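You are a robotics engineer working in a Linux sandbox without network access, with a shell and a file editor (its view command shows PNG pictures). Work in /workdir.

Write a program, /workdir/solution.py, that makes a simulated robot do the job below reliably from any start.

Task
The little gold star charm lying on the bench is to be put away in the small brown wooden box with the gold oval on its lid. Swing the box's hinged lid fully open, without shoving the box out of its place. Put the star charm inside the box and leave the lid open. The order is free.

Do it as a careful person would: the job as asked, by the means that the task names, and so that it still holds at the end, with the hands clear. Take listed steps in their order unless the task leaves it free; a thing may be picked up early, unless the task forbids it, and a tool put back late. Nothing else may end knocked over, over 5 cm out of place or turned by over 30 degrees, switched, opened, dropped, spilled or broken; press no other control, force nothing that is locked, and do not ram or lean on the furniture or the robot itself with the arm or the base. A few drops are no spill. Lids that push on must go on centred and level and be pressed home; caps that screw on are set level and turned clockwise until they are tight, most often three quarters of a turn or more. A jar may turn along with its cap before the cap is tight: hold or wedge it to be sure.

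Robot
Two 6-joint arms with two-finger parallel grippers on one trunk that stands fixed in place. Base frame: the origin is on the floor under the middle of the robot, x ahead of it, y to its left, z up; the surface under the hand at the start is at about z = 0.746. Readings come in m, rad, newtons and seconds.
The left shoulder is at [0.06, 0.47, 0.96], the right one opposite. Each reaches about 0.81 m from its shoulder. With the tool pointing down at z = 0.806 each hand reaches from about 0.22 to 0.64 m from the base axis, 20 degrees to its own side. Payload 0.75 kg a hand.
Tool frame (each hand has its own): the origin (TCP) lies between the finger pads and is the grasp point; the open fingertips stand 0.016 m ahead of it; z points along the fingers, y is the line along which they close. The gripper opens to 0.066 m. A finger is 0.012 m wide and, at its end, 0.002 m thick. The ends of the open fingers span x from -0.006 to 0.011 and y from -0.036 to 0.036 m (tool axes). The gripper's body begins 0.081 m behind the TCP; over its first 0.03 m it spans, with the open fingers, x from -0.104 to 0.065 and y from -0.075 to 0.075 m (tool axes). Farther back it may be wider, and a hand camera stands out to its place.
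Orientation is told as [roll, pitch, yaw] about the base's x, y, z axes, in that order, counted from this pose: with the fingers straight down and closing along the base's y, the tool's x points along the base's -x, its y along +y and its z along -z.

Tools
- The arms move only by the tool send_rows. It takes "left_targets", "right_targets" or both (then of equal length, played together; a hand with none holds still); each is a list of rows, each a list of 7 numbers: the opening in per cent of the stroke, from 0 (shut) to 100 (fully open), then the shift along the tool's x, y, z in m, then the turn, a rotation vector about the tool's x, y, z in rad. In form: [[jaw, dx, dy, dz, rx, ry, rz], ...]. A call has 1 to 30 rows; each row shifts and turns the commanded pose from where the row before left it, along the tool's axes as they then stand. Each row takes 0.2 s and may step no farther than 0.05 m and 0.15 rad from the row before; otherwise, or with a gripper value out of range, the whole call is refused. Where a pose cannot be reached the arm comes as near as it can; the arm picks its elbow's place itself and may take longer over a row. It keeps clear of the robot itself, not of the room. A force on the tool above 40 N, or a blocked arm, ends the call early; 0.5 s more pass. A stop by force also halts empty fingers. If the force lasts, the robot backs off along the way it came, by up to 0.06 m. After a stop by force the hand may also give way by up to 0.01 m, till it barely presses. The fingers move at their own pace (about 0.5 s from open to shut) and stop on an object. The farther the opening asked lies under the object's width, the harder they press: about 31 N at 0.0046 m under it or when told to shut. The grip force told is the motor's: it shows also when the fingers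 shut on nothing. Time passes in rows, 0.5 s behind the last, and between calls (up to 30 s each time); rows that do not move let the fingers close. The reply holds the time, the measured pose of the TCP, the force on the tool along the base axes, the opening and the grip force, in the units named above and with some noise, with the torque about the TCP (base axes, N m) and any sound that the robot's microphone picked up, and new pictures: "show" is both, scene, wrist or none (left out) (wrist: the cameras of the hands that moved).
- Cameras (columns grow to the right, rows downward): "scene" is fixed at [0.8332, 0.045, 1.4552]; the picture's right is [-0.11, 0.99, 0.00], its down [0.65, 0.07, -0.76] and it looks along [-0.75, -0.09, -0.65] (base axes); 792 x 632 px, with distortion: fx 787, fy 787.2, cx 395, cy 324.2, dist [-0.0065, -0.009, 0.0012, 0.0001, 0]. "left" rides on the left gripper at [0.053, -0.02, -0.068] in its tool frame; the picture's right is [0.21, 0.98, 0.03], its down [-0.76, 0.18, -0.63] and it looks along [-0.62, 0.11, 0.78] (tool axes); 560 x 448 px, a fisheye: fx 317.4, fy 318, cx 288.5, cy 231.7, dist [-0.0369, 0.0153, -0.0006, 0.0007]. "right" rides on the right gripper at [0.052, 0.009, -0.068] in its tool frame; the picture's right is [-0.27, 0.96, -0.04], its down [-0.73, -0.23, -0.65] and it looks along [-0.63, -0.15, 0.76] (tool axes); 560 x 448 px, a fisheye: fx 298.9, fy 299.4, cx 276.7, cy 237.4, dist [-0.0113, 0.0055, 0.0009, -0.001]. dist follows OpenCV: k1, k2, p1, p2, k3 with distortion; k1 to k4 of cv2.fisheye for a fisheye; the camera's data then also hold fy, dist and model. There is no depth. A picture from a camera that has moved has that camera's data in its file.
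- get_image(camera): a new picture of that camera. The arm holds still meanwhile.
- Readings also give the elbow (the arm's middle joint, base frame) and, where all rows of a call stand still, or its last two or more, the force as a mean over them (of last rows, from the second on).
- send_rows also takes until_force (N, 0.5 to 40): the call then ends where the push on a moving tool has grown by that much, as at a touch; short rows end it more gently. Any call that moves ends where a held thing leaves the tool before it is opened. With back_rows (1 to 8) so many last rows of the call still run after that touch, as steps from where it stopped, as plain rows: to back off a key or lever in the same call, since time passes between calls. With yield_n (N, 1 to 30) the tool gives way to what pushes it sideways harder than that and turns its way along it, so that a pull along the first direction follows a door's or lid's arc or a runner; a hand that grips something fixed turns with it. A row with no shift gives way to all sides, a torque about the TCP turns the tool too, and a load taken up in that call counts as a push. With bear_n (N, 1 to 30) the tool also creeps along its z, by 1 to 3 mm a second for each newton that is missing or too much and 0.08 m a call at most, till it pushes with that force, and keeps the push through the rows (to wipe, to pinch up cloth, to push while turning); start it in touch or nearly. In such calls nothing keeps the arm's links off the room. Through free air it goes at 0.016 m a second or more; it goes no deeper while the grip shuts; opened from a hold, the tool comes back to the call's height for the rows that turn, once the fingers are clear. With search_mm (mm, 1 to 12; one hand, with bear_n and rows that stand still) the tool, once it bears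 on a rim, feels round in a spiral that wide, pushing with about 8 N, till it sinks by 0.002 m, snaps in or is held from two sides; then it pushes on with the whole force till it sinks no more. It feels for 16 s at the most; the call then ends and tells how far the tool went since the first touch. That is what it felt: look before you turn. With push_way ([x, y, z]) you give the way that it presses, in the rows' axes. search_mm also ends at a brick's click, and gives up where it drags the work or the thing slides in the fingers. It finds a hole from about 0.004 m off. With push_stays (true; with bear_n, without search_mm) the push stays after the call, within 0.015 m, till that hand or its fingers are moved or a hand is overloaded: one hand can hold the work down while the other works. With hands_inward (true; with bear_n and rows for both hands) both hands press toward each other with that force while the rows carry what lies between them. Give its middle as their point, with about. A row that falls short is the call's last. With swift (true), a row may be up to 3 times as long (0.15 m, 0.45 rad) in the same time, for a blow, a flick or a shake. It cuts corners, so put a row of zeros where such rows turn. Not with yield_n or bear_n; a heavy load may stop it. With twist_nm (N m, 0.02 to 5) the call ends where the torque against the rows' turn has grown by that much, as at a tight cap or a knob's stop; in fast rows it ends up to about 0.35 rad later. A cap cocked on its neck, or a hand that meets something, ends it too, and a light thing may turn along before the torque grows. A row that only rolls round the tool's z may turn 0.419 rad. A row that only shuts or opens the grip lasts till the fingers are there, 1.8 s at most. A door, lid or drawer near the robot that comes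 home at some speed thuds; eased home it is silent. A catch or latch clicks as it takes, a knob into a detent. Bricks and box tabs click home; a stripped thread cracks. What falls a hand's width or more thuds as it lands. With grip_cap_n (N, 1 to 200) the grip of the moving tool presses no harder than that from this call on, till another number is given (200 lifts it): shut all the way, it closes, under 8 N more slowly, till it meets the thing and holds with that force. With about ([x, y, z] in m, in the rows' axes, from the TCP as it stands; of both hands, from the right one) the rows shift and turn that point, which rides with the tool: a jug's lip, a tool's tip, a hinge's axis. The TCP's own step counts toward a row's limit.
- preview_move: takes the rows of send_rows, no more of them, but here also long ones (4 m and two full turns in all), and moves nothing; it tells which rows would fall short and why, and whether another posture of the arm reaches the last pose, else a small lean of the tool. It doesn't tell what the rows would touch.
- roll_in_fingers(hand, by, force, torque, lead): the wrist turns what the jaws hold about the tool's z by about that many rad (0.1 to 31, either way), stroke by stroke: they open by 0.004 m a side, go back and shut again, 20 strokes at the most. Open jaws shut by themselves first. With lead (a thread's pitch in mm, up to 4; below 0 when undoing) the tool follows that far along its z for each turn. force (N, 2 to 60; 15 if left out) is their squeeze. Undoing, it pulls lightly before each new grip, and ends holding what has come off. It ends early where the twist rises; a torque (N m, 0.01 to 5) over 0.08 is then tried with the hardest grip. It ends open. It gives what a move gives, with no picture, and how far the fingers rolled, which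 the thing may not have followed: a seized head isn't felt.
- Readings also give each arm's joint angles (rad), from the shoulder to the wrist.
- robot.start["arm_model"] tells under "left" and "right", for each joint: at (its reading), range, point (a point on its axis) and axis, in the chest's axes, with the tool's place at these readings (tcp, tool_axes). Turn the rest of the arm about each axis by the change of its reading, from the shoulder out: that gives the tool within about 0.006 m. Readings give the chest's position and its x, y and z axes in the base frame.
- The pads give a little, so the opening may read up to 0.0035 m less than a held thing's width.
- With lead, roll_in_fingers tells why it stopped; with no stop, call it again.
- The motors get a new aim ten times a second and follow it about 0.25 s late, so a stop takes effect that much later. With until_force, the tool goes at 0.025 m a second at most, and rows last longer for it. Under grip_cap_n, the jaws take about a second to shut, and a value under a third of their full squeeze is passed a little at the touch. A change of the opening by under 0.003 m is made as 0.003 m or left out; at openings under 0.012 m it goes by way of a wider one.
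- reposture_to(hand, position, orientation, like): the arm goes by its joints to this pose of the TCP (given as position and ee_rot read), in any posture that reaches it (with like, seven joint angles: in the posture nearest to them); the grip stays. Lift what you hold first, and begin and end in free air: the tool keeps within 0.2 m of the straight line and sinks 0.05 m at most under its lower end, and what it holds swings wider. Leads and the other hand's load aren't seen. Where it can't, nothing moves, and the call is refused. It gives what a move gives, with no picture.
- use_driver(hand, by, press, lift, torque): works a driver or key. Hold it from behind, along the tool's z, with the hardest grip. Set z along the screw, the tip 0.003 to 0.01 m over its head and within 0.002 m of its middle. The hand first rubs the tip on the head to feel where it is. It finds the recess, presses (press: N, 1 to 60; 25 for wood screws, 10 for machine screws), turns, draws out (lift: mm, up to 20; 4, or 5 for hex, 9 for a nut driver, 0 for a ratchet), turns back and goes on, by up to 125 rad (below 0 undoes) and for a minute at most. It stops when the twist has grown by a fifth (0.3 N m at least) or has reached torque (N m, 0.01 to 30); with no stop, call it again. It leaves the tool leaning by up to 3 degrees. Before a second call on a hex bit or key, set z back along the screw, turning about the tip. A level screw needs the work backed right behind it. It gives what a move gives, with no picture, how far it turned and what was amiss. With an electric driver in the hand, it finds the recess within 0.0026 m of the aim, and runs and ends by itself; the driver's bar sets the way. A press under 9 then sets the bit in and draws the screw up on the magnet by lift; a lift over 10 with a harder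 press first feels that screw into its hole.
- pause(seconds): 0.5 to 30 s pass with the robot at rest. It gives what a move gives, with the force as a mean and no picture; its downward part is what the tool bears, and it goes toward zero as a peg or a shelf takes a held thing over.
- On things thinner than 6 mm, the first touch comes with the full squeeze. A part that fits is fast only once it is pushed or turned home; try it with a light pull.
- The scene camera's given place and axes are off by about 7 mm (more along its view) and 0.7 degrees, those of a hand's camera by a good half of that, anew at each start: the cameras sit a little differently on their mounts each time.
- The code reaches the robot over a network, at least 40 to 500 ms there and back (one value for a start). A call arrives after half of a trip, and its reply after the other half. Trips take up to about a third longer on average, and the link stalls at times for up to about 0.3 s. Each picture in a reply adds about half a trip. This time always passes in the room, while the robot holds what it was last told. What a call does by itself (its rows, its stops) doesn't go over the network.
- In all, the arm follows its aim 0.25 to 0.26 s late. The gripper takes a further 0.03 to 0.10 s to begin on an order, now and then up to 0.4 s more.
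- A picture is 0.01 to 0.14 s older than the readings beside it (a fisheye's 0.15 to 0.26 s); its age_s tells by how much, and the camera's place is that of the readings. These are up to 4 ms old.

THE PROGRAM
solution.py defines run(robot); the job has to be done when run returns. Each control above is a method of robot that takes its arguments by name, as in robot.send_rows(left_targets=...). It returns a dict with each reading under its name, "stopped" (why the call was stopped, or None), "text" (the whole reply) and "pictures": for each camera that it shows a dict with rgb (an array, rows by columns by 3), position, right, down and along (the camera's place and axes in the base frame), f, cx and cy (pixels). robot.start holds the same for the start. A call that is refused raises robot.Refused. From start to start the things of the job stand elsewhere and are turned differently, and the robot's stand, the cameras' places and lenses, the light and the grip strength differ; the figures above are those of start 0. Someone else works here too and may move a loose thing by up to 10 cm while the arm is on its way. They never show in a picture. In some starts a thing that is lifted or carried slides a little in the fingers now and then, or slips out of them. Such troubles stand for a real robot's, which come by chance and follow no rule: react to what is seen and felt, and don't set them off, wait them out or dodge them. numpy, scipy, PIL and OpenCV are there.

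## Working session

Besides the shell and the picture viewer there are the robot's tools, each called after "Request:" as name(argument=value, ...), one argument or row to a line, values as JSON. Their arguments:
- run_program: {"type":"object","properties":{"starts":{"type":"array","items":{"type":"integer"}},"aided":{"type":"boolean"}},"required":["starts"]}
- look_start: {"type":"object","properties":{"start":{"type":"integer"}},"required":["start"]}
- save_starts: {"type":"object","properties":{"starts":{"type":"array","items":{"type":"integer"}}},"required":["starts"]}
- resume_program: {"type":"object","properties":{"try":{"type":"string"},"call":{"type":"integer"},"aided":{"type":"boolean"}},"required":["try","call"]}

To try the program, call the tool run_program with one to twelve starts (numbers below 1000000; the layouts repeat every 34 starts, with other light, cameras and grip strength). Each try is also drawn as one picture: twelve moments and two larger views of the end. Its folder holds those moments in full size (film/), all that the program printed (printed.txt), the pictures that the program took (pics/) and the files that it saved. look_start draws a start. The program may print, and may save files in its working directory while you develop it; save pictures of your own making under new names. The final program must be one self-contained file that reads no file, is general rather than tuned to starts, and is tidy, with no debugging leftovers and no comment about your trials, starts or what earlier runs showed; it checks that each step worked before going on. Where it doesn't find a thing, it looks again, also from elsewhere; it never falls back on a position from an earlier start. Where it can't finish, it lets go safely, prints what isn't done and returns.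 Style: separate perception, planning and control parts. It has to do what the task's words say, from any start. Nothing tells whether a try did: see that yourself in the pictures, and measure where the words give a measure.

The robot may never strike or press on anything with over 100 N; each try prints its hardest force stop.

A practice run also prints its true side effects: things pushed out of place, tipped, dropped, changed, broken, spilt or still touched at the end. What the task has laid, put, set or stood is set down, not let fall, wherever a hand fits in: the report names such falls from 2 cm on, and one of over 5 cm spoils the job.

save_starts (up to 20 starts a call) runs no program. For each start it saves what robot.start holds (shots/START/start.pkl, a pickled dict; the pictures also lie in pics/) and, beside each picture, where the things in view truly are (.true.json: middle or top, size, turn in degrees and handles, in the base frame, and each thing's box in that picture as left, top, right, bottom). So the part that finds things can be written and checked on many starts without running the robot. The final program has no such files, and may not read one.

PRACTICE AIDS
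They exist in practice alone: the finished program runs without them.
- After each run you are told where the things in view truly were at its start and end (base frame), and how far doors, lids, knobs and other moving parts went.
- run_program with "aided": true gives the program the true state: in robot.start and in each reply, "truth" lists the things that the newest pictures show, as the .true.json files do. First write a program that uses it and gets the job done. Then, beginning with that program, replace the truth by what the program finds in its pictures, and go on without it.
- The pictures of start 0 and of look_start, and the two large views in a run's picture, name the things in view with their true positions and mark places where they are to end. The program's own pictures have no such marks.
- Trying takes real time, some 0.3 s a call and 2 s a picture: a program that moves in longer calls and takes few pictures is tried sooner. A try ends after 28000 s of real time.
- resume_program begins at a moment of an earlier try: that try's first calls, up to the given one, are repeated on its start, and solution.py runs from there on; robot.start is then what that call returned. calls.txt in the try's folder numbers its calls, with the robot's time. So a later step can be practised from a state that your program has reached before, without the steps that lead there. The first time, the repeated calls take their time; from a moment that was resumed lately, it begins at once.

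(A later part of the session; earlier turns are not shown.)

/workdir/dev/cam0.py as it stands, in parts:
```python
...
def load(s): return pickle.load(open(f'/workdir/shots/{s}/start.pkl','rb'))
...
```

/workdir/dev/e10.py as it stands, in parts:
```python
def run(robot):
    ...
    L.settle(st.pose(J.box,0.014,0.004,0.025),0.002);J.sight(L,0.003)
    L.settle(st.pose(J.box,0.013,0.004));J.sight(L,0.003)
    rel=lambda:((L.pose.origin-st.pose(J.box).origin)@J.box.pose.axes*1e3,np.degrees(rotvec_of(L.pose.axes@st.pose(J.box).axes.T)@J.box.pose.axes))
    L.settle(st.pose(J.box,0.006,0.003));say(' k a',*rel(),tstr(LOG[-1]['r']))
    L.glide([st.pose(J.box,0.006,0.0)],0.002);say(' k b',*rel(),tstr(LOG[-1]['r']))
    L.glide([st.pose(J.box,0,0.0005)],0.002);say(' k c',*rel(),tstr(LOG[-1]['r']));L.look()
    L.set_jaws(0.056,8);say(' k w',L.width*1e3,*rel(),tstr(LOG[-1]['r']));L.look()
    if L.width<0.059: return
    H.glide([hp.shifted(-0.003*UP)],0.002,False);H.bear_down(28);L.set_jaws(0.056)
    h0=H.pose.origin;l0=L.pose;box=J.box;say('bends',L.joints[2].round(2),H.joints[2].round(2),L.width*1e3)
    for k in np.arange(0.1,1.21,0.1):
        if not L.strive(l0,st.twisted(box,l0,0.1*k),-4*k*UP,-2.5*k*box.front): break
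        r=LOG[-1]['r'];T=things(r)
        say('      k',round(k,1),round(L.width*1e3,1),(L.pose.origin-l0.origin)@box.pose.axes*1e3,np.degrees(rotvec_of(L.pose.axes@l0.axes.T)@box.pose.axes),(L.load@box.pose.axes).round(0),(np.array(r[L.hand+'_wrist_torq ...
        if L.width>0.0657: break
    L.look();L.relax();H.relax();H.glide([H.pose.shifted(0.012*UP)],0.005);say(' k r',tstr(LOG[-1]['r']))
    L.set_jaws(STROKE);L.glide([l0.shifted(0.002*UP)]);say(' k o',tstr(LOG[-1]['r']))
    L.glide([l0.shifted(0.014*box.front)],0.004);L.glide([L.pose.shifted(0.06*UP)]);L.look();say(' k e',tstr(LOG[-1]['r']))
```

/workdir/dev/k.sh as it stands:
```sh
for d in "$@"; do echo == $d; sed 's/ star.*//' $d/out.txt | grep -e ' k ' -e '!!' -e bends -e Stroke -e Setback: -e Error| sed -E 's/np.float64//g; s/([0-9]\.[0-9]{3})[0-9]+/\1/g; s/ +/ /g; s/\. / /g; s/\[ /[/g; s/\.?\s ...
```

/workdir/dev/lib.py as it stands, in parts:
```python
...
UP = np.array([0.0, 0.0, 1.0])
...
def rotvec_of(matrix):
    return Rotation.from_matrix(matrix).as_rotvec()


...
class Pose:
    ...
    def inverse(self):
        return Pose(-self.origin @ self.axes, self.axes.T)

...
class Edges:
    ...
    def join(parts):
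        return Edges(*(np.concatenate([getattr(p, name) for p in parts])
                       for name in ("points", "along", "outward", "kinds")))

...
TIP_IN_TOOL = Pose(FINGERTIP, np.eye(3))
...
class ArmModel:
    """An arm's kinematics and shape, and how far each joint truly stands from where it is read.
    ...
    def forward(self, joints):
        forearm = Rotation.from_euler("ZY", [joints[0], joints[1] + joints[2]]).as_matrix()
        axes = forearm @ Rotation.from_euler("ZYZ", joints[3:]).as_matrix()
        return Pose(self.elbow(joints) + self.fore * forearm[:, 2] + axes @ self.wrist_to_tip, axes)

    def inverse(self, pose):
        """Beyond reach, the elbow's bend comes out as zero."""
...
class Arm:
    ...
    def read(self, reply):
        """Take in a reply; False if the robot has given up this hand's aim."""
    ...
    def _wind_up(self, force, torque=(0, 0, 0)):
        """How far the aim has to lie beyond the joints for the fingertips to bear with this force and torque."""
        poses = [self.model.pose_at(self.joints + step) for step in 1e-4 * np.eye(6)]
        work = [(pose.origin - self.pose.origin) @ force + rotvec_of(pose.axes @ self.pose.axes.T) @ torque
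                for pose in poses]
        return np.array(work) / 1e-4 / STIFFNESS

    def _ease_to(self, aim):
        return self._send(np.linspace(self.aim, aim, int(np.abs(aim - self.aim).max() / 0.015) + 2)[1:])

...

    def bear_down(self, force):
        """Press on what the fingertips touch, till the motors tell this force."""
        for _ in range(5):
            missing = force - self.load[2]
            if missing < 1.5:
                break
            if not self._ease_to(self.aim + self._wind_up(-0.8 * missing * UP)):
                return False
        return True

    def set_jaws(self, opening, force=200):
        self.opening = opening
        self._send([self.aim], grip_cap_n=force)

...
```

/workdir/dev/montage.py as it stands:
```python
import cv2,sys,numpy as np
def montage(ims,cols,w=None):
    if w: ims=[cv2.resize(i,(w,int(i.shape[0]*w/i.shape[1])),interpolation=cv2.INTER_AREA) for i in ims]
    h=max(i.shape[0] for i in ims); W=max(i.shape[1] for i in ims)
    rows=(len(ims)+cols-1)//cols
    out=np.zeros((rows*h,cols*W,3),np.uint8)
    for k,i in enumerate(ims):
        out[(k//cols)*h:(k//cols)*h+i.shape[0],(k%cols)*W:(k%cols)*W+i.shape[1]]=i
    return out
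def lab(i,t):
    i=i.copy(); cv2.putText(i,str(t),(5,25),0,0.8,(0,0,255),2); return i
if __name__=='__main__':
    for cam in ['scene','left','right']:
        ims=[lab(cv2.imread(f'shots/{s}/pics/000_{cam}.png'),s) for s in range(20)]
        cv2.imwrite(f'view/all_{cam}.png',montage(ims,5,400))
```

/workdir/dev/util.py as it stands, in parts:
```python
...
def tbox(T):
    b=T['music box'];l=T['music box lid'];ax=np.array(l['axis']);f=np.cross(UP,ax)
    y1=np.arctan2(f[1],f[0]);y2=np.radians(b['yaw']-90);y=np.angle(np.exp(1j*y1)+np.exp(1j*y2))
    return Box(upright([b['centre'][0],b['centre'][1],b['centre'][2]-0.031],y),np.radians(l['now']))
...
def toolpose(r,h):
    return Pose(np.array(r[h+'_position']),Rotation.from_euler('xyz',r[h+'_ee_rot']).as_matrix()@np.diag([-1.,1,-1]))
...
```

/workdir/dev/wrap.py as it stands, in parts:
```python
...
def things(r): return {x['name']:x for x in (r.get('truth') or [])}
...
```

```bash
cd /workdir && sed 's/ star.*//' runs/015_start3/out.txt | sed -E 's/ +/ /g' | cut -c1-200 | tail -62
```

```text
15 r glide<settle at [343.8 117.1 824.9] miss [-1.3 -0.4 -2.4] w 0.0 F [15. 25. -4.] lid -0.0 box [0.303, 0.152, 0.785] 179.0 t0
16 r glide<settle at [345.7 117.9 832.3] miss [0.4 0.3 4.9] w 0.0 F [-16. -24. 0.] lid -0.0 box [0.303, 0.152, 0.785] 179.0 t0
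17 r glide<settle at [346.1 118.6 828.2] miss [0.8 1. 0.9] w 0.0 F [3. 5. 4.] lid -0.0 box [0.303, 0.152, 0.785] 179.0 t0
19 l travel at [274.2 210.2 831.9] miss [-0.3 -1.9 -0.8] w 66.0 F [ 2. -1. 6.] lid -0.0 box [0.303, 0.152, 0.785] 179.0 t0
 sight 20 left 0.73 [-3.7 -0.1 -0.1] [ 0.1 -0.2 0.1] lid -0.0
 zeros [ -5.9 7.6 2.2 0.9 15. -34.7] box [295.8 151.5 751. ] 88.2
21 l glide<settle at [268.5 211.4 799.4] miss [-2.5 -0.2 1.2] w 66.0 F [ 1. -1. 7.] lid -0.0 box [0.303, 0.152, 0.785] 179.0 t0
22 l glide<settle at [272.4 212.1 797.8] miss [ 1.4 0.5 -0.3] w 66.0 F [-6. 4. 4.] lid -0.0 box [0.303, 0.152, 0.785] 179.0 t0
 sight 23 left 0.68 [-0.7 0.1 0.7] [ 0.2 -0.1 -0.2] lid -0.0
 zeros [ -4.8 8.4 -0.1 -0.1 17. -33.9] box [295.6 151.2 751.8] 88.0
24 l glide<settle at [271.3 211.2 773.5] miss [ 0.4 0.9 -0.5] w 66.0 F [ 2. -0. 6.] lid -0.0 box [0.303, 0.152, 0.785] 179.0 t0
 sight 25 left 0.74 [-0.8 -0.3 -0.1] [ 0.1 -0. 0.2] lid -0.0
 zeros [ -4.5 7.8 -0. -0.6 17.2 -33.8] box [294.8 150.8 751.9] 88.2
26 l glide<settle at [269.5 202.9 773.7] miss [ 0.7 0.1 -0.4] w 66.0 F [-7. 10. 2.] lid -0.0 box [0.303, 0.152, 0.785] 179.0 t0
 k a [ 6.1 -3.7 -0.4] [-0. -0. -0.2] lid -0.0 box [0.303, 0.152, 0.785] 179.0 t0
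27 l glide at [267.7 201.4 775.5] miss [ 1.8 -1.5 1.5] w 66.0 F [ 9. -7. -8.] lid -0.0 box [0.303, 0.152, 0.785] 179.0 t0
 k b [ 4.5 -1.9 1.4] [-0.6 0.1 -0.4] lid -0.0 box [0.303, 0.152, 0.785] 179.0 t0
28 l glide at [267.9 197.5 774.1] miss [ 1.8 0.6 -0. ] w 66.0 F [-7. 10. 4.] lid -0.0 box [0.303, 0.152, 0.785] 179.0 t0
 k c [ 0.6 -2.3 -0. ] [ 0.3 -0.1 0.4] lid -0.0 box [0.303, 0.152, 0.785] 179.0 t0
30 l set_jaws at [267.5 197. 774.1] w 63.0 F [-4. 6. 6.] lid -0.0 box [0.303, 0.151, 0.785] 179.0 t0
 k w 63.0 [ 0.1 -1.9 0. ] [0.3 0.1 0.5] lid -0.0 box [0.303, 0.151, 0.785] 179.0 t0
32 r glide at [345.8 118.5 824.5] miss [0.5 0.9 4.2] w 0.0 F [-13. -22. 3.] lid -0.0 box [0.303, 0.151, 0.785] 179.0 t0
33 r _ease_to<bear_down at [346. 118.7 824. ] w 0.0 F [-12. -21. 19.] lid -0.0 box [0.303, 0.151, 0.785] 180.0 t0
 !! 34 stopped in row 3 (right hand): the force on the tool passed its limit at 40 N (the readings are from after the stop); the commanded pose is now the measured one [] None
34 r _ease_to<bear_down at [345.1 120. 827.2] w 0.0 F [1. 2. 2.] lid 0.0 box [0.303, 0.15, 0.785] 179.0 t0
35 l set_jaws at [267.4 196.6 773.9] w 62.5 F [-1. -2. -1.] lid -0.0 box [0.303, 0.15, 0.785] 179.0 t0
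bends 2.07 0.54 62.5
36 l _ease_to<strive at [267.2 196.4 774.5] w 62.5 F [ 9. -4. -0.] lid -0.0 box [0.302, 0.15, 0.786] 179.0 t1
 k 0.1 62.5 [-0.1 0.2 0.6] [-0.9 -0.1 -0. ] [ -3. -10. -0.] 0.8 H [12. -5. 3.] -0.0 1
37 l _ease_to<strive at [267.1 196.4 774.5] w 62.5 F [10. -6. -2.] lid -0.0 box [0.302, 0.15, 0.786] 179.0 t1
 k 0.2 62.5 [-0.2 0.3 0.6] [-1.1 0. -0.3] [ -6. -10. -1.] 1.0 H [11. -6. 4.] -0.0 1
38 l _ease_to<strive at [266.8 196.5 774.7] w 62.5 F [ 8. -4. -4.] lid 0.0 box [0.302, 0.15, 0.787] 179.0 t1
 k 0.3 62.5 [-0.1 0.6 0.8] [-1.4 0.1 -0.1] [-4. -8. -4.] 1.3 H [11. -6. 5.] 0.0 1
39 l _ease_to<strive at [266.5 196.5 774.8] w 62.6 F [10. -4. -4.] lid 0.1 box [0.302, 0.151, 0.787] 180.0 t2
 k 0.4 62.6 [-0.1 0.9 0.9] [-2. -0.1 0.2] [ -4. -10. -4.] 1.9 H [10. -4. 5.] 0.1 2
40 l _ease_to<strive at [266.3 196.6 774.8] w 62.7 F [10. -6. -5.] lid 0.1 box [0.302, 0.151, 0.787] 180.0 t2
 k 0.5 62.7 [0. 1.1 0.9] [-2.5 -0. 0.2] [ -5. -10. -5.] 2.0 H [ 9. -4. 6.] 0.1 2
41 l _ease_to<strive at [266.3 196.8 774.9] w 62.8 F [10. -4. -5.] lid 0.1 box [0.301, 0.151, 0.788] 180.0 t2
 k 0.6 62.8 [0.2 1.1 1. ] [-2.8 -0.2 0.3] [ -4. -10. -5.] 2.1 H [10. -4. 6.] 0.1 2
42 l _ease_to<strive at [266.5 197.3 774.7] w 63.0 F [10. -5. -5.] lid 0.1 box [0.301, 0.151, 0.788] 180.0 t3
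 k 0.7 63.0 [0.7 1. 0.7] [-3.7 -0.3 -0.1] [ -4. -10. -5.] 2.1 H [ 8. -4. 6.] 0.1 3
43 l _ease_to<strive at [266.7 197.5 774.4] w 63.3 F [ 9. -4. -6.] lid 0.1 box [0.301, 0.151, 0.788] 180.0 t3
 k 0.8 63.3 [0.9 0.7 0.5] [-4.5 -0.4 -0.4] [ -4. -10. -6.] 2.1 H [ 7. -4. 6.] 0.1 3
44 l _ease_to<strive at [266.6 197.5 774.6] w 63.3 F [ 9. -4. -6.] lid 0.1 box [0.301, 0.151, 0.788] -180.0 t3
 k 0.9 63.3 [0.9 0.8 0.7] [-4.9 -0.3 -0.4] [ -4. -10. -6.] 2.1 H [ 8. -3. 7.] 0.1 3
45 l _ease_to<strive at [266.5 197.6 774.7] w 63.5 F [10. -5. -9.] lid 0.1 box [0.301, 0.151, 0.789] -180.0 t3
 k 1.0 63.5 [1. 0.9 0.7] [-5.5 -0.5 -0.5] [ -5. -10. -9.] 2.0 H [ 7. -2. 7.] 0.1 3
46 l _ease_to<strive at [266.3 197.6 774.9] w 63.6 F [11. -6. -9.] lid 0.1 box [0.3, 0.151, 0.789] -180.0 t4
 k 1.1 63.6 [1. 1.1 1. ] [-6.4 -0.5 -0.6] [ -6. -11. -9.] 2.2 H [ 6. -1. 7.] 0.1 4
47 l _ease_to<strive at [266.5 197.8 774.9] w 63.8 F [ 9. -3. -8.] lid 0.1 box [0.3, 0.151, 0.789] -180.0 t4
 k 1.2 63.8 [1.2 1. 1. ] [-6.8 -0.7 -0.9] [ -3. -10. -8.] 2.2 H [ 6. -2. 7.] 0.1 4
49 l _ease_to<relax at [265.1 197. 774.9] w 63.6 F [ 3. -0. 1.] lid -0.0 box [0.3, 0.151, 0.79] -179.0 t4
50 r _ease_to<relax at [343.4 123.9 833.9] w 0.0 F [-11. -16. -1.] lid -0.0 box [0.3, 0.151, 0.79] -179.0 t4
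51 r glide at [344.1 124.2 844.3] miss [ 0.7 0.3 -1.6] w 0.0 F [-1. 0. -5.] lid -0.0 box [0.299, 0.15, 0.793] -180.0 t7
 k r lid -0.0 box [0.299, 0.15, 0.793] -180.0 t7
52 l set_jaws at [264.3 196.2 775.3] w 66.0 F [-1. -1. 1.] lid 0.0 box [0.3, 0.149, 0.787] -177.0 t1
53 l glide at [265.8 196.8 775.6] miss [-1.6 0.3 -0.3] w 66.0 F [-9. 8. 4.] lid -0.0 box [0.3, 0.15, 0.785] -177.0 t0
 k o lid -0.0 box [0.3, 0.15, 0.785] -177.0 t0
54 l glide at [267.2 208.3 774.5] miss [-0.7 -2.3 0.6] w 66.0 F [ 8. -9. -8.] lid -0.0 box [0.3, 0.15, 0.785] -177.0 t0
55 l glide at [268.6 208.7 834.7] miss [1.4 0.4 0.2] w 66.0 F [ -0. -1. -11.] lid -0.0 box [0.3, 0.15, 0.785] -177.0 t0
 k e lid -0.0 box [0.3, 0.15, 0.785] -177.0 t0
cpu 4.2
```

View /workdir/runs/015_start3/film.png

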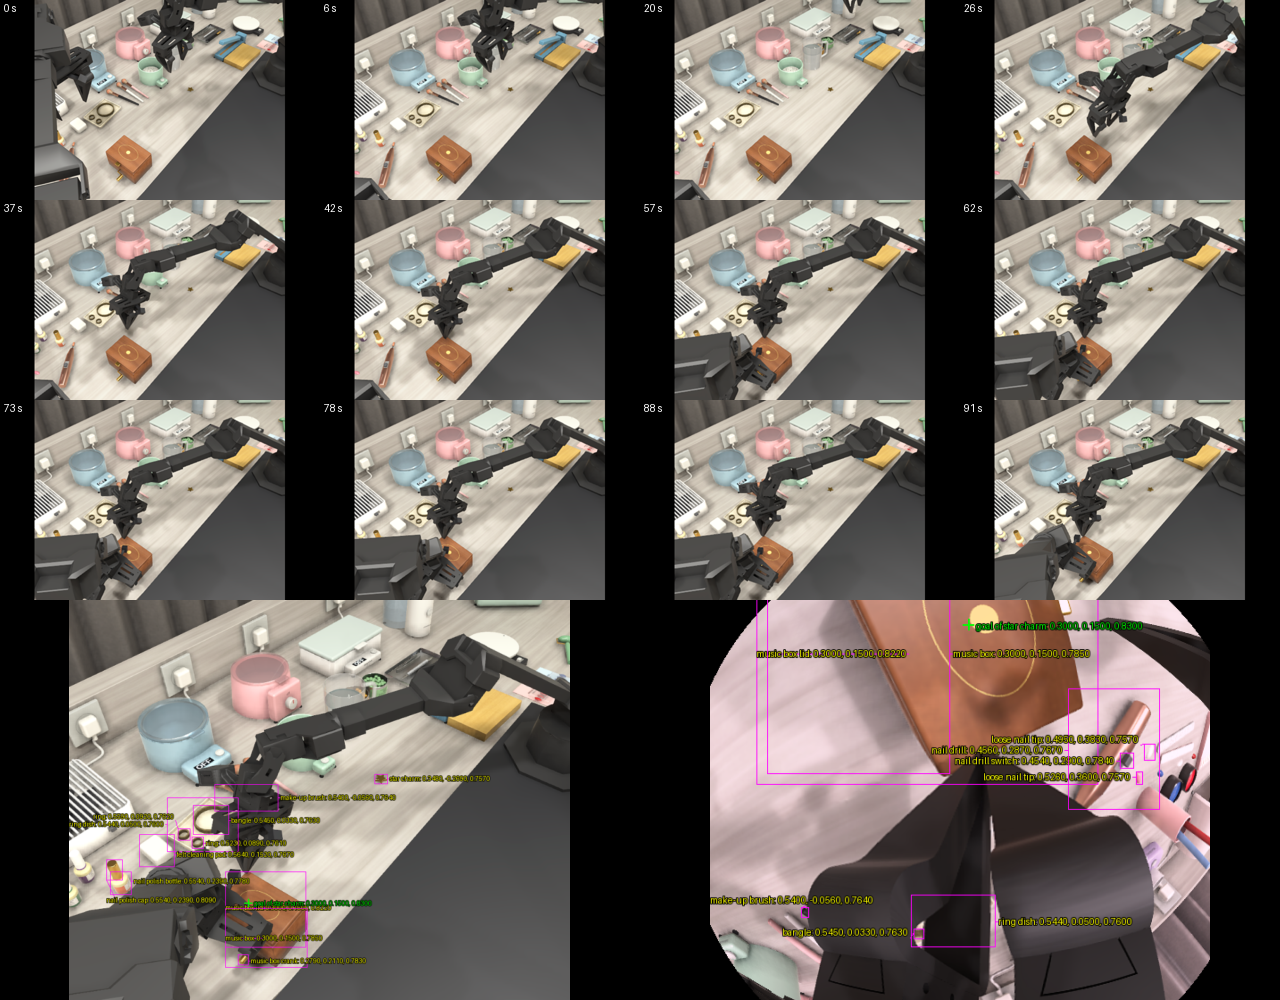

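```bash
cd /workdir && python - <<'E'
import re
p='src/30_arm.py';s=open(p).read()
a=s.index('    def bear_down');b=s.index('    def set_jaws')
s=s[:a]+'''    def bear_down(self, force):
        """Press straight down on what the fingertips touch, till the motors tell this force."""
        for _ in range(5):
            missing = force * UP - self.load
            if np.linalg.norm(missing) < 3:
                break
            if not self._ease_to(self.aim + self._wind_up(-0.75 * missing)):
                return False
        return True

'''+s[b:]
open(p,'w').write(s)
p='dev/e10.py';s=open(p).read()
s=s.replace("H.bear_down(28)","H.bear_down(30)").replace("np.arange(0.1,1.21,0.1)","np.arange(0.15,2.11,0.15)").replace("        if L.width>0.0657: break\n","        if T.get('music box lid',{}).get('now',0)>1.5: break\n")
s=s.replace("round(L.width*1e3,1),(L.pose","round(L.width*1e3,1),r[L.hand+'_grasp_force'],(L.pose").replace("-4*k*UP","0*UP")
open('dev/e10.py','w').write(s)
E
cat dev/build.sh; bash dev/build.sh; cat dev/lib.py dev/jb.py dev/e10.py dev/wrap.py > solution.py; sed -i 's/cut -c1-110/cut -c1-130/' dev/k.sh; python - <<'E'
import pickle
L=pickle.load(open('/workdir/runs/015_start3/log.pkl','rb'))['log']
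print([ (e['r'].get('left_grasp_force')) for e in L[28:52]])
E
```

```text
#!/bin/bash
cd /workdir; cat src/[0-9]*.py > dev/lib.py
[None, 8.5, None, 8.5, 8.1, 8.8, 32.8, 32.3, 32.1, 32.4, 32.3, 33.1, 33.1, 33.7, 33.2, 33.0, 32.9, 33.5, 33.4, None, 33.2, 33.3, 28.5, 0.7]
```

Request:
run_program(
  starts=[3,15],
  aided=true,
)

```text
start 3: the program ran to its end; ended at 94 s after 58 calls; force stops 1, the hardest at 40 N; side effects: none; picture: runs/016_start3/film.png
truly, at the start (base frame, m): music box lid middle [0.303, 0.152, 0.822], turned to -0.0 degrees (shut 0.0, open 100.0); star charm middle [0.348, -0.269, 0.757], turned 166.0 degrees; music box middle [0.303, 0.152, 0.785], turned 179.0 degrees; music box crank middle [0.287, 0.214, 0.784], turned to 0.5 degrees (shut 0.0, open 360.0); brush washer key middle [0.46, -0.222, 0.782], slid to -0.0 (shut 0.0, open 0.002); nail drill switch middle [0.454, 0.29, 0.784], slid to 0.0 (shut 0.0, open 0.008); nail drill middle [0.456, 0.287, 0.767], turned -52.0 degrees; nail polish cap middle [0.554, 0.239, 0.809], turned -56.0 degrees; brush washer mat middle [0.528, -0.227, 0.788], turned to -0.0 degrees (shut 0.0, open 360.0); brush washer middle [0.514, -0.226, 0.793], turned -94.0 degrees; gel brush middle [0.579, 0.373, 0.834], turned -94.0 degrees; make-up brush middle [0.537, -0.097, 0.764], turned -4.0 degrees; make-up brush middle [0.54, -0.056, 0.764], turned 9.0 degrees; make-up brush middle [0.535, -0.127, 0.764], turned -4.0 degrees; bangle middle [0.545, 0.033, 0.763], turned -85.0 degrees; nail drill bit middle [0.511, 0.218, 0.765], turned to 0.0 degrees (shut 0.0, open 360.0)
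truly, at the end (base frame, m): music box lid middle [0.292, 0.145, 0.822], turned to -0.0 degrees (shut 0.0, open 100.0); star charm middle [0.348, -0.269, 0.757], turned 166.0 degrees; music box middle [0.292, 0.144, 0.785], turned -175.0 degrees; music box crank middle [0.27, 0.205, 0.782], turned to 8.1 degrees (shut 0.0, open 360.0); ring middle [0.523, 0.089, 0.761], turned -85.0 degrees; nail drill switch middle [0.454, 0.29, 0.784], slid to 0.0 (shut 0.0, open 0.008); nail drill middle [0.456, 0.287, 0.767], turned -52.0 degrees; ring dish middle [0.544, 0.05, 0.76], turned -85.0 degrees; ring middle [0.559, 0.092, 0.762], turned -85.0 degrees; bangle middle [0.545, 0.033, 0.763], turned -85.0 degrees; felt cleaning pad middle [0.564, 0.152, 0.767]; nail polish cap middle [0.554, 0.239, 0.809], turned -56.0 degrees; nail polish bottle middle [0.554, 0.239, 0.778], turned -56.0 degrees; make-up brush middle [0.54, -0.056, 0.764], turned 9.0 degrees; loose nail tip middle [0.495, 0.383, 0.757], turned 44.0 degrees; loose nail tip middle [0.526, 0.36, 0.757], turned -74.0 degrees
truly, parts that move: music box lid turns from 0 (shut) to 100 (open) degrees: -0 at the start, -0 to 0.1 on the way, -0 at the end; music box crank turns from 0 (shut) to 360 (open) degrees: 0.5 at the start, 0.5 to 8.1 on the way, 8.1 at the end; brush washer key slides from 0 (shut) to 2 (open) mm: -0 at the start, -0 to -0 on the way, -0 at the end; nail drill switch slides from 0 (shut) to 8 (open) mm: 0 at the start, 0 to 0 on the way, 0 at the end; brush washer mat turns from 0 (shut) to 360 (open) degrees: -0 at the start, -0 to -0 on the way, -0 at the end; nail drill bit turns from 0 (shut) to 360 (open) degrees: 0 at the start, 0 to 0 on the way, 0 at the end; bag sealer arm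 turns from 0 (shut) to 18 (open) degrees: -0 at the start, -0 to -0 on the way, -0 at the end

start 15: the program ran to its end; ended at 76 s after 38 calls; force stops 15, the hardest at 49 N; side effects: the hand isn't clear of music box lid; picture: runs/016_start15/film.png
truly, at the start (base frame, m): music box lid middle [0.402, -0.022, 0.827], turned to -0.0 degrees (shut 0.0, open 100.0); star charm middle [0.338, -0.234, 0.762], turned 143.0 degrees; music box middle [0.402, -0.022, 0.79], turned 7.0 degrees; music box crank middle [0.426, -0.082, 0.789], turned to 0.5 degrees (shut 0.0, open 360.0); nail drill bit middle [0.386, 0.26, 0.771], turned to 0.0 degrees (shut 0.0, open 360.0); water jug middle [0.549, -0.292, 0.822], turned -75.0 degrees; brush washer key middle [0.485, -0.165, 0.787], slid to -0.0 (shut 0.0, open 0.002); brush washer mat middle [0.547, -0.137, 0.793], turned to -0.0 degrees (shut 0.0, open 360.0); brush washer middle [0.534, -0.143, 0.798], turned -66.0 degrees; bangle middle [0.561, 0.104, 0.768], turned -93.0 degrees; ring middle [0.547, 0.163, 0.767], turned -93.0 degrees; nail drill switch middle [0.444, 0.331, 0.789], slid to 0.0 (shut 0.0, open 0.008); bag sealer arm middle [0.452, -0.542, 0.826], turned to -0.0 degrees (shut 0.0, open 18.0); ring dish middle [0.562, 0.122, 0.766], turned -93.0 degrees; nail drill middle [0.442, 0.328, 0.772], turned -130.0 degrees; ring middle [0.582, 0.162, 0.767], turned -93.0 degrees
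truly, at the end (base frame, m): music box lid middle [0.412, -0.011, 0.827], turned to -0.0 degrees (shut 0.0, open 100.0); star charm middle [0.338, -0.234, 0.762], turned 143.0 degrees; music box middle [0.412, -0.01, 0.79], turned 9.0 degrees; music box crank middle [0.439, -0.069, 0.789], turned to 0.8 degrees (shut 0.0, open 360.0); brush washer key middle [0.485, -0.165, 0.787], slid to -0.0 (shut 0.0, open 0.002); brush washer mat middle [0.547, -0.137, 0.793], turned to -0.0 degrees (shut 0.0, open 360.0); brush washer middle [0.534, -0.143, 0.798], turned -66.0 degrees; make-up brush middle [0.578, -0.043, 0.769], turned 3.0 degrees; make-up brush middle [0.577, -0.013, 0.769], turned 3.0 degrees; make-up brush middle [0.575, 0.017, 0.769], turned 3.0 degrees; bangle middle [0.561, 0.104, 0.768], turned -93.0 degrees; water jug middle [0.549, -0.292, 0.822], turned -75.0 degrees; ring dish middle [0.562, 0.122, 0.766], turned -93.0 degrees; ultrasonic cleaner key middle [0.692, -0.003, 0.793], slid to -0.0 (shut 0.0, open 0.002); ring middle [0.547, 0.163, 0.767], turned -93.0 degrees; nail drill bit middle [0.386, 0.26, 0.771], turned to 0.0 degrees (shut 0.0, open 360.0)
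truly, parts that move: music box lid turns from 0 (shut) to 100 (open) degrees: -0 at the start, -0 to -0 on the way, -0 at the end; music box crank turns from 0 (shut) to 360 (open) degrees: 0.5 at the start, 0.5 to 0.8 on the way, 0.8 at the end; nail drill bit turns from 0 (shut) to 360 (open) degrees: 0 at the start, 0 to 0 on the way, 0 at the end; brush washer key slides from 0 (shut) to 2 (open) mm: -0 at the start, -0 to -0 on the way, -0 at the end; brush washer mat turns from 0 (shut) to 360 (open) degrees: -0 at the start, -0 to -0 on the way, -0 at the end; nail drill switch slides from 0 (shut) to 8 (open) mm: 0 at the start, 0 to 0 on the way, 0 at the end; bag sealer arm turns from 0 (shut) to 18 (open) degrees: -0 at the start, -0 to -0 on the way, -0 at the end; ultrasonic cleaner key slides from 0 (shut) to 2 (open) mm: -0 at the start, -0 to -0 on the way, -0 at the end
```

```bash
cd /workdir && cat > dev/o.sh <<'E'
# usage: o.sh dir fromline toline
sed 's/ star.*//' $1/out.txt | sed -E 's/np.float64//g; s/ +/ /g; s/\. / /g; s/\[ /[/g; s/\.?\s?\]/]/g; s/_ease_to<//; s/glide<//' | sed -n "$2,$3p" | cut -c1-${4:-150}
E
grep -n 'k w' runs/016_start3/out.txt | cut -c1-20; bash dev/o.sh runs/016_start3 42 85 | grep -v strive; echo;  bash dev/o.sh runs/016_start15 8 36
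```

```text
43: k w 62.9 [ 1.3 -
33 l set_jaws at [266.6 198.3 774] w 62.9 F [-5 7 5] lid -0.0 box [0.302, 0.152, 0.785] 180.0 t0
 k w 62.9 [1.3 -0.5 -0.2] [0.1 0 -0.1] lid -0.0 box [0.302, 0.152, 0.785] 180.0 t0
35 r glide at [346.6 119.5 825.1] miss [0.5 1.7 4.4] w 0.0 F [3 6 5] lid -0.0 box [0.302, 0.152, 0.785] 180.0 t0
36 r bear_down at [346.8 119.7 824.5] w 0.0 F [-8 -14 15] lid -0.0 box [0.302, 0.152, 0.785] 180.0 t0
 !! 37 stopped in row 4 (right hand): the force on the tool passed its limit at 40 N (the readings are from after the stop); the commanded pose is now
37 r bear_down at [345.7 120.6 828.5] w 0.0 F [-12 -22 -1] lid 0.0 box [0.302, 0.151, 0.786] 180.0 t0
38 l set_jaws at [266.4 197.6 773.9] w 62.4 F [-1 -1 -0] lid -0.0 box [0.302, 0.151, 0.786] 180.0 t0
bends 2.08 0.53 62.4
 k 0.2 62.3 32.0 [0.1 0.4 0] [-0.7 -0.3 0.3] [-3 -10 0] 0.8 H [-23 13 -0] -0.0 1
 k 0.3 62.1 31.6 [0.2 0.9 0.4] [-1.5 -0.2 0.2] [-7 -11 -6] 0.8 H [-22 12 0] -0.0 2
 k 0.4 62.1 31.0 [0.3 2.1 1] [-2.3 -0.4 0.8] [-6 -11 -8] 1.5 H [-15 9 3] 0.0 2
 k 0.6 62.4 32.0 [0.5 2.2 1.1] [-2.9 -0.5 0.7] [-5 -11 -8] 1.7 H [-14 9 3] 0.1 3
 k 0.8 62.6 32.3 [1 2.4 0.9] [-3.7 -0.6 0.7] [-6 -11 -8] 2.0 H [-11 6 4] 0.1 3
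 k 0.9 62.8 33.0 [1.4 2.6 0.7] [-4.5 -0.4 0.3] [-6 -10 -11] 2.1 H [-8 6 5] 0.1 3
 k 1.0 63.0 32.8 [1.2 3 1.1] [-5.5 -0.5 -0.1] [-6 -9 -11] 2.2 H [-8 7 5] 0.1 4
 k 1.2 63.3 32.8 [1.7 3.2 1.6] [-6.5 -0.7 -0.3] [-6 -11 -12] 2.3 H [-10 7 6] 0.1 4
 k 1.3 63.5 33.4 [1.9 3.2 1.8] [-7.3 -0.9 -0.7] [-4 -9 -12] 2.3 H [-10 7 6] 0.1 5
 k 1.5 63.8 32.9 [2.4 3.1 1.2] [-8.3 -0.8 -1.4] [-7 -9 -14] 2.2 H [-11 7 6] 0.1 5
 !! 49 stopped in row 4 (left hand): the held thing left the tool; the commanded pose is now the measured one [] None
51 l relax at [267.2 194.3 782.9] w 55.5 F [5 -5 -0] lid -0.0 box [0.292, 0.145, 0.785] -175.0 t0
52 r relax at [345.2 122.3 835.2] w 0.0 F [4 7 -3] lid -0.0 box [0.292, 0.145, 0.785] -175.0 t0
53 r glide at [345.1 121.9 850.5] miss [-0.2 -0.4 3.3] w 0.0 F [-2 -2 -8] lid -0.0 box [0.292, 0.145, 0.785] -175.0 t0
 k r lid -0.0 box [0.292, 0.145, 0.785] -175.0 t0
54 l set_jaws at [267 194.3 782.8] w 65.6 F [4 -2 -2] lid -0.0 box [0.292, 0.144, 0.785] -175.0 t0
55 l glide at [263.7 198.3 774.5] miss [-2.8 0.6 -1.4] w 65.6 F [-8 7 5] lid -0.0 box [0.292, 0.144, 0.785] -175.0 t0
 k o lid -0.0 box [0.292, 0.144, 0.785] -175.0 t0
56 l glide at [267.2 212 774] miss [0.4 0.4 0.1] w 65.6 F [8 -9 -8] lid -0.0 box [0.292, 0.144, 0.785] -175.0 t0
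57 l glide at [268.5 213.4 834.3] miss [1.3 1.4 0.3] w 65.6 F [0 0 -10] lid -0.0 box [0.292, 0.144, 0.785] -175.0 t0
 k e lid -0.0 box [0.292, 0.144, 0.785] -175.0 t0
cpu 4.3

 sight 7 right 0.87 [-7 2.2 -2.3] [0.8 0.3 -2.4] lid 0.2
 zeros [-2.9 -1.4 -2 -8.3 9.5 -27.4] box [405.6 -24.3 760.6] -84.7
8 r travel at [368 -440.6 1040.8] miss [-1.9 -0.6 0.8] w 65.9 F [16 2 4] lid -0.0 box [0.402, -0.022, 0.79] 7.0 t0
Stroke Straddle(hand='right', camera_side=-1)
9 l travel at [338.7 2.9 878.1] miss [-3.6 -4.8 -2.9] w 0.0 F [-6 15 1] lid -0.0 box [0.402, -0.022, 0.79] 7.0 t0
 sight 10 left 0.9 [2.5 0.7 0.9] [-0.4 0.4 1] lid 0.0
 zeros [10.3 1.9 2.1 4 -16.4 2.5] box [407.2 -23.8 760.1] -84.5
11 l settle at [356 1.4 841.6] miss [-1.2 1.1 -0.2] w 0.0 F [-8 14 2] lid -0.0 box [0.402, -0.022, 0.79] 7.0 t0
 sight 12 left 0.9 [0.1 0.7 0.5] [-0.3 0.3 0.1] lid 0.0
 zeros [9 2 1.6 6.2 -14.1 2.2] box [407.3 -22.8 760.7] -84.5
13 l settle at [358.1 0.9 838.6] miss [0.8 -0.4 0.2] w 0.0 F [-7 10 4] lid -0.0 box [0.402, -0.022, 0.79] 7.0 t0
15 r travel at [437.5 -76.6 839.8] miss [-2.1 2.5 -3.1] w 65.9 F [-13 -14 2] lid -0.0 box [0.402, -0.022, 0.79] 7.0 t0
 sight 16 right 0.87 [-3.1 -1 0.4] [0.2 0.3 -0.1] lid 0.0
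 zeros [-2.4 -0.9 -3.9 -11.4 9.9 -21.8] box [405.3 -23.8 761.1] -84.7
17 r settle at [437.6 -76.6 828.3] miss [0.3 3.8 20] w 65.9 F [6 3 27] lid -0.0 box [0.402, -0.022, 0.79] 7.0 t0
 !! 18 stopped in row 4 (right hand): the force on the tool passed its limit at 49 N (the readings are from after the stop); the commanded pose is now
18 r settle at [438.6 -75.8 829] miss [1.3 4.6 20.7] w 65.9 F [-7 -7 0] lid -0.0 box [0.403, -0.021, 0.79] 7.0 t0
19 r settle at [441.3 -73.6 829.5] miss [4 6.7 21.2] w 65.9 F [-13 -13 32] lid -0.0 box [0.405, -0.019, 0.79] 8.0 t0
 !! 20 stopped in row 3 (right hand): the force on the tool passed its limit at 40 N (the readings are from after the stop); the commanded pose is now
20 r settle at [441.7 -73.1 830] miss [4.5 7.2 21.7] w 65.9 F [1 1 5] lid -0.0 box [0.405, -0.019, 0.79] 8.0 t0
 !! 21 stopped in row 4 (right hand): the force on the tool passed its limit at 40 N (the readings are from after the stop); the commanded pose is now
21 r settle at [441.8 -73.5 829.8] miss [4.5 6.9 21.5] w 65.9 F [2 0 4] lid -0.0 box [0.405, -0.019, 0.79] 8.0 t0
 sight 22 right 0.86 [3 3.4 0.5] [0 0.3 0.8] lid 0.0
 zeros [-2.1 -0.6 -1.5 -12.8 6.4 -22.1] box [408.6 -20.8 760.7] -84.0
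 !! 23 stopped in row 4 (right hand): the force on the tool passed its limit at 40 N (the readings are from after the stop); the commanded pose is now
23 r settle at [443.5 -71.6 828.4] miss [2.3 4.3 45.6] w 65.6 F [-1 -1 0] lid -0.0 box [0.407, -0.016, 0.79] 8.0 t0
 !! 24 stopped in row 4 (right hand): the force on the tool passed its limit at 44 N (the readings are from after the stop); the commanded pose is now
24 r settle at [444 -71.3 828.9] miss [2.9 4.7 46] w 65.9 F [4 1 3] lid -0.0 box [0.408, -0.016, 0.79] 8.0 t0
 !! 25 stopped in row 4 (right hand): the force on the tool passed its limit at 40 N (the readings are from after the stop); the commanded pose is now
```

```bash
cd /workdir && cat dev/util.py dev/stiff.py; python - <<'E'
import json,glob
for s in range(0,20,3):
    T=json.load(open(glob.glob(f'/workdir/shots/{s}/pics/*scene.true.json')[0]))
    T=T if isinstance(T,list) else T.get('things',T)
    print(s,[(t['name'],t.get('size')) for t in T if t['name'] in('music box','star charm','music box lid')])
import pickle
for d in sorted(glob.glob('/workdir/runs/0[01]*_start*')):
    try:L=pickle.load(open(d+'/log.pkl','rb'))['log']
    except Exception: continue
    m=max([max(e['r'].get('left_grasp_force',0) or 0,e['r'].get('right_grasp_force',0) or 0) for e in L if isinstance(e,dict) and 'r' in e]+[0])
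    print(d[-12:],m,end='; ')
E
```

```text
import sys,pickle,json,time,glob;sys.path.insert(0,'/workdir/dev')
import lib;from lib import *
from montage import *
from cam0 import load,truth
from exp_base import things
np.set_printoptions(suppress=True,linewidth=200,precision=2)
def tbox(T):
    b=T['music box'];l=T['music box lid'];ax=np.array(l['axis']);f=np.cross(UP,ax)
    y1=np.arctan2(f[1],f[0]);y2=np.radians(b['yaw']-90);y=np.angle(np.exp(1j*y1)+np.exp(1j*y2))
    return Box(upright([b['centre'][0],b['centre'][1],b['centre'][2]-0.031],y),np.radians(l['now']))
def cmp(b,t):
    return f"d {(b.pose.origin-t.pose.origin)*1e3} rot {np.degrees(rotvec_of(b.pose.axes@t.pose.axes.T))} lid {np.degrees(b.angle):.1f}/{np.degrees(t.angle):.1f} sc {b.score:.2f}"
def draw(pic,rgb,edges,z=2,half=None,mid=None):
    im=cv2.resize(np.ascontiguousarray(rgb[...,::-1]),None,fx=z,fy=z,interpolation=cv2.INTER_CUBIC)
    uv=pic.project(edges.points if hasattr(edges,'points') else edges)
    for u in uv: cv2.circle(im,tuple(((u+.5)*z-.5).round().astype(int)),1,(0,255,0),-1)
    if half:
        m=(((uv.min(0)+uv.max(0))/2 if mid is None else mid)*z).astype(int);im=cv2.copyMakeBorder(im,half,half,half,half,0)[m[1]:m[1]+2*half,m[0]:m[0]+2*half]
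    return im
def toolpose(r,h):
    return Pose(np.array(r[h+'_position']),Rotation.from_euler('xyz',r[h+'_ee_rot']).as_matrix()@np.diag([-1.,1,-1]))
def mount(r,h):
    p=Picture(r['pictures'][h]);tp=toolpose(r,h);g=tp.inverse()@p.pose
    m,sc=fit_camera_mount(p.seen_from(g),r[h+'_width']);return m,sc,g
def handpic(r,h,m):
    p=Picture(r['pictures'][h]);p.hidden=finger_mask(p.seen_from(m),r[h+'_width']);p.pose=toolpose(r,h)@m;return p
from util import *
np.set_printoptions(precision=1)
for run in sys.argv[1:]:
    D=pickle.load(open(f'runs/{run}/log.pkl','rb'))
    for h in HANDS:
      k=ArmModel(D['start'],h,np.array([.05,0,-.068]));print(run,h)
      for i,e in enumerate(D['log']):
        if 'aim' not in e or e['h']!=h or 'push' not in e['tag'] or i%4>1: continue
        r=e['r'];q=e['q'];T=lambda q:k.forward(q)@TIP_IN_TOOL.inverse();t0=T(q)
        J=np.array([np.r_[T(q+s).origin-t0.origin,rotvec_of(T(q+s).axes@t0.axes.T)]/1e-5 for s in 1e-5*np.eye(6)])
        tau=-J@np.r_[r[h+'_force'],r[h+'_wrist_torque']]
        print(i+1,(e['aim']-q)*1e3,' '.join('%.2f'%x for x in tau))
0 [('music box lid', None), ('star charm', [0.025, 0.027, 0.006]), ('music box', [0.12, 0.085, 0.062])]
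3 [('music box lid', None), ('star charm', [0.025, 0.027, 0.006]), ('music box', [0.12, 0.085, 0.062])]
6 [('music box lid', None), ('star charm', [0.025, 0.027, 0.006]), ('music box', [0.12, 0.085, 0.062])]
9 [('music box lid', None), ('star charm', [0.025, 0.027, 0.006]), ('music box', [0.12, 0.085, 0.062])]
12 [('music box lid', None), ('star charm', [0.025, 0.027, 0.006]), ('music box', [0.12, 0.085, 0.062])]
15 [('music box lid', None), ('star charm', [0.025, 0.027, 0.006]), ('music box', [0.12, 0.085, 0.062])]
18 [('music box lid', None), ('star charm', [0.025, 0.027, 0.006]), ('music box', [0.12, 0.085, 0.062])]
s/002_start6 25.8; s/003_start0 0.2; s/003_start1 0.2; /004_start10 11.0; /005_start16 9.8; s/005_start5 0.2; s/005_start8 9.9; /006_start15 0; /006_start16 3.5; /006_start19 0; s/006_start3 5.6; s/006_start5 3.5; /007_start10 25.0; s/007_start3 26.3; s/008_start1 18.0; /008_start10 31.8; s/008_start3 33.9; s/009_start1 0.2; s/009_start2 0.2; s/010_start1 0.1; s/010_start3 0.1; s/010_start6 0; s/011_start3 33.5; s/012_start1 22.4; /012_start14 33.6; s/012_start3 33.2; s/013_start1 22.4; /013_start15 33.7; /013_start19 20.5; s/013_start2 33.6; s/014_start2 33.5; s/014_start3 33.1; s/015_start3 33.7; /016_start15 26.0; s/016_start3 33.4; 
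```

```bash
cd /workdir && cat > dev/tq2.py <<'E'
from util import *
np.set_printoptions(precision=1)
run,h,a,b=sys.argv[1],sys.argv[2],int(sys.argv[3]),int(sys.argv[4])
D=pickle.load(open(f'runs/{run}/log.pkl','rb'))
k=ArmModel(D['start'],h,np.array([.05,0,-.068]));q0=None;aim=None
for i,e in enumerate(D['log']):
    if 'aim' in e and e['h']==h: aim=e['aim']
    if 'aim' not in e or not a<=i+1<=b: continue
    r=e['r'];q=k.inverse(toolpose(r,h)@TIP_IN_TOOL);T=lambda q:k.forward(q)@TIP_IN_TOOL.inverse();t0=T(q)
    if q0 is None:q0=q
    J=np.array([np.r_[T(q+s).origin-t0.origin,rotvec_of(T(q+s).axes@t0.axes.T)]/1e-5 for s in 1e-5*np.eye(6)])
    tau=-J@np.r_[r[h+'_force'],r[h+'_wrist_torque']]
    f=lambda v,p:' '.join(p%x for x in v)
    print(i+1,'q',f((q-q0)*1e3,'%.0f'),'| lead',f((aim-q)*1e3,'%.0f'),'| tau',f(tau,'%.1f'),'| w %.1f'%(r[h+'_width']*1e3))
print('per Nm about front', (J[:,3:]@-tbox(things(D['start'])).front).round(2))
E
PYTHONPATH=dev python dev/tq2.py 015_start3 left 27 53;PYTHONPATH=dev python dev/tq2.py 015_start3 right 32 48 | awk 'NR<5||NR%3==0'
```

```text
Traceback (most recent call last):
  File "/workdir/dev/tq2.py", line 1, in <module>
    from util import *
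  File "/workdir/dev/util.py", line 2, in <module>
    import lib;from lib import *
    ^^^^^^^^^^
  File "/workdir/dev/lib.py", line 11, in <module>
    import cv2
ModuleNotFoundError: No module named 'cv2'
Traceback (most recent call last):
  File "/workdir/dev/tq2.py", line 1, in <module>
    from util import *
  File "/workdir/dev/util.py", line 2, in <module>
    import lib;from lib import *
    ^^^^^^^^^^
  File "/workdir/dev/lib.py", line 11, in <module>
    import cv2
ModuleNotFoundError: No module named 'cv2'
```

```bash
cd /workdir && python dev/tq2.py 015_start3 left 27 53;python dev/tq2.py 015_start3 right 32 48 | awk 'NR<5||NR%3==0'
```

```text
27 q 0 0 0 0 0 0 | lead -3 -19 5 -9 2 4 | tau -0.8 -1.1 3.3 -0.1 1.8 -0.1 | w 66.0
28 q -4 15 -19 -3 15 -19 | lead -10 10 -3 -6 -4 -2 | tau -0.2 -0.5 -4.3 -0.5 -1.8 -0.0 | w 66.0
30 q -5 15 -18 -6 13 -18 | lead -8 11 -4 -2 -2 -2 | tau -0.1 0.5 -2.4 -0.2 -1.6 -0.0 | w 63.0
32 q -5 16 -20 -6 15 -20 | lead -8 10 -2 -3 -4 -1 | tau -0.9 0.5 -2.4 -0.4 -1.5 -0.0 | w 63.0
33 q -6 16 -19 -5 13 -23 | lead -8 10 -3 -4 -2 2 | tau -0.6 0.6 -2.4 -0.4 -1.6 -0.1 | w 63.0
34 q -6 16 -19 -9 12 -18 | lead -8 10 -3 1 -1 -3 | tau 0.4 0.2 0.1 0.0 -0.1 -0.1 | w 63.0
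35 q -5 16 -19 -10 13 -15 | lead -0 -0 0 0 -1 -2 | tau 0.5 -0.1 0.2 0.1 0.0 -0.0 | w 62.5
36 q -14 9 -11 8 -4 -36 | lead -6 -6 2 -9 -4 14 | tau -1.6 0.9 3.5 0.2 1.3 0.1 | w 62.5
37 q -15 8 -8 5 -7 -28 | lead -10 -14 5 5 -12 1 | tau -1.2 0.4 3.7 0.2 1.2 0.1 | w 62.5
38 q -18 5 -4 8 -15 -36 | lead -12 -19 6 12 -16 4 | tau -1.1 -0.9 2.0 0.4 0.5 0.3 | w 62.5
39 q -26 1 3 28 -29 -64 | lead -8 -21 5 4 -14 26 | tau -1.7 -0.9 2.5 0.6 0.5 0.4 | w 62.6
40 q -30 -3 9 34 -40 -71 | lead -9 -22 4 11 -14 26 | tau -1.4 -1.1 2.5 0.8 0.5 0.5 | w 62.7
41 q -34 -4 10 48 -44 -88 | lead -10 -25 8 10 -23 35 | tau -1.9 -1.2 2.0 0.9 0.4 0.6 | w 62.8
42 q -40 -8 19 65 -61 -97 | lead -10 -25 5 7 -17 36 | tau -1.8 -1.2 2.4 0.9 0.5 0.6 | w 63.0
43 q -47 -10 24 87 -74 -117 | lead -8 -27 4 -0 -15 47 | tau -1.8 -1.8 1.7 0.9 0.2 0.7 | w 63.3
44 q -49 -13 29 92 -83 -122 | lead -10 -28 5 10 -18 42 | tau -1.9 -1.8 1.6 0.9 0.2 0.7 | w 63.3
45 q -56 -15 34 113 -93 -143 | lead -9 -29 5 5 -19 52 | tau -1.9 -2.4 1.8 1.0 0.6 0.8 | w 63.5
46 q -65 -20 41 139 -109 -170 | lead -6 -28 3 -3 -15 66 | tau -1.9 -2.3 2.0 1.1 0.5 0.8 | w 63.6
47 q -68 -21 43 156 -113 -183 | lead -7 -31 6 -2 -22 65 | tau -2.1 -2.5 1.0 1.0 0.1 0.8 | w 63.8
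49 q -72 -22 47 147 -118 -187 | lead -3 -3 -3 5 -1 8 | tau -0.7 -0.0 0.5 0.1 -0.2 0.1 | w 63.6
50 q -72 -22 46 146 -118 -183 | lead -4 -3 -2 6 -1 5 | tau -0.6 0.2 0.6 0.0 -0.2 0.0 | w 63.5
51 q -78 -23 45 164 -114 -202 | lead 3 -2 -1 -12 -5 24 | tau 0.3 -0.9 -2.5 0.2 -1.1 0.1 | w 61.5
52 q -75 -23 45 150 -115 -179 | lead -0 -2 -1 2 -4 0 | tau 0.5 -0.1 -0.2 0.1 -0.5 -0.0 | w 66.0
53 q -8 6 -11 -13 9 2 | lead -1 14 -11 1 5 -12 | tau 0.7 -0.4 -4.2 -0.3 -1.9 -0.1 | w 66.0
per Nm about front [-0.  -0.7 -0.7  0.4 -0.9  0.2]
32 q 0 0 0 0 0 0 | lead 1 13 10 1 -8 1 | tau -1.1 -0.5 -4.3 -0.0 -4.2 0.0 | w 0.0
33 q -0 5 -9 -1 6 4 | lead 1 52 36 -9 -9 -5 | tau -0.9 10.0 1.9 -0.8 -2.9 -0.1 | w 0.0
34 q 2 -1 -6 -0 2 3 | lead 0 0 0 0 0 0 | tau -0.1 1.1 1.0 -0.1 0.3 0.0 | w 0.0
35 q 2 -2 -3 0 -3 1 | lead 0 1 -2 -1 5 2 | tau 0.3 2.8 3.5 -0.2 2.2 -0.0 | w 0.0
37 q 2 -0 -6 0 -1 2 | lead 0 -1 1 -0 4 1 | tau 0.3 3.6 4.0 -0.2 2.3 0.0 | w 0.0
40 q 2 -3 -6 6 -2 3 | lead -0 2 0 -7 4 -0 | tau 0.1 4.8 4.3 -0.3 2.1 0.0 | w 0.0
43 q 3 -5 -5 9 -4 2 | lead -1 3 -1 -9 6 1 | tau 0.5 4.7 4.0 -0.2 1.9 0.0 | w 0.0
46 q 5 -9 -3 10 -4 3 | lead -3 8 -2 -10 6 -0 | tau -0.9 5.1 3.8 -0.5 1.5 0.0 | w 0.0
```

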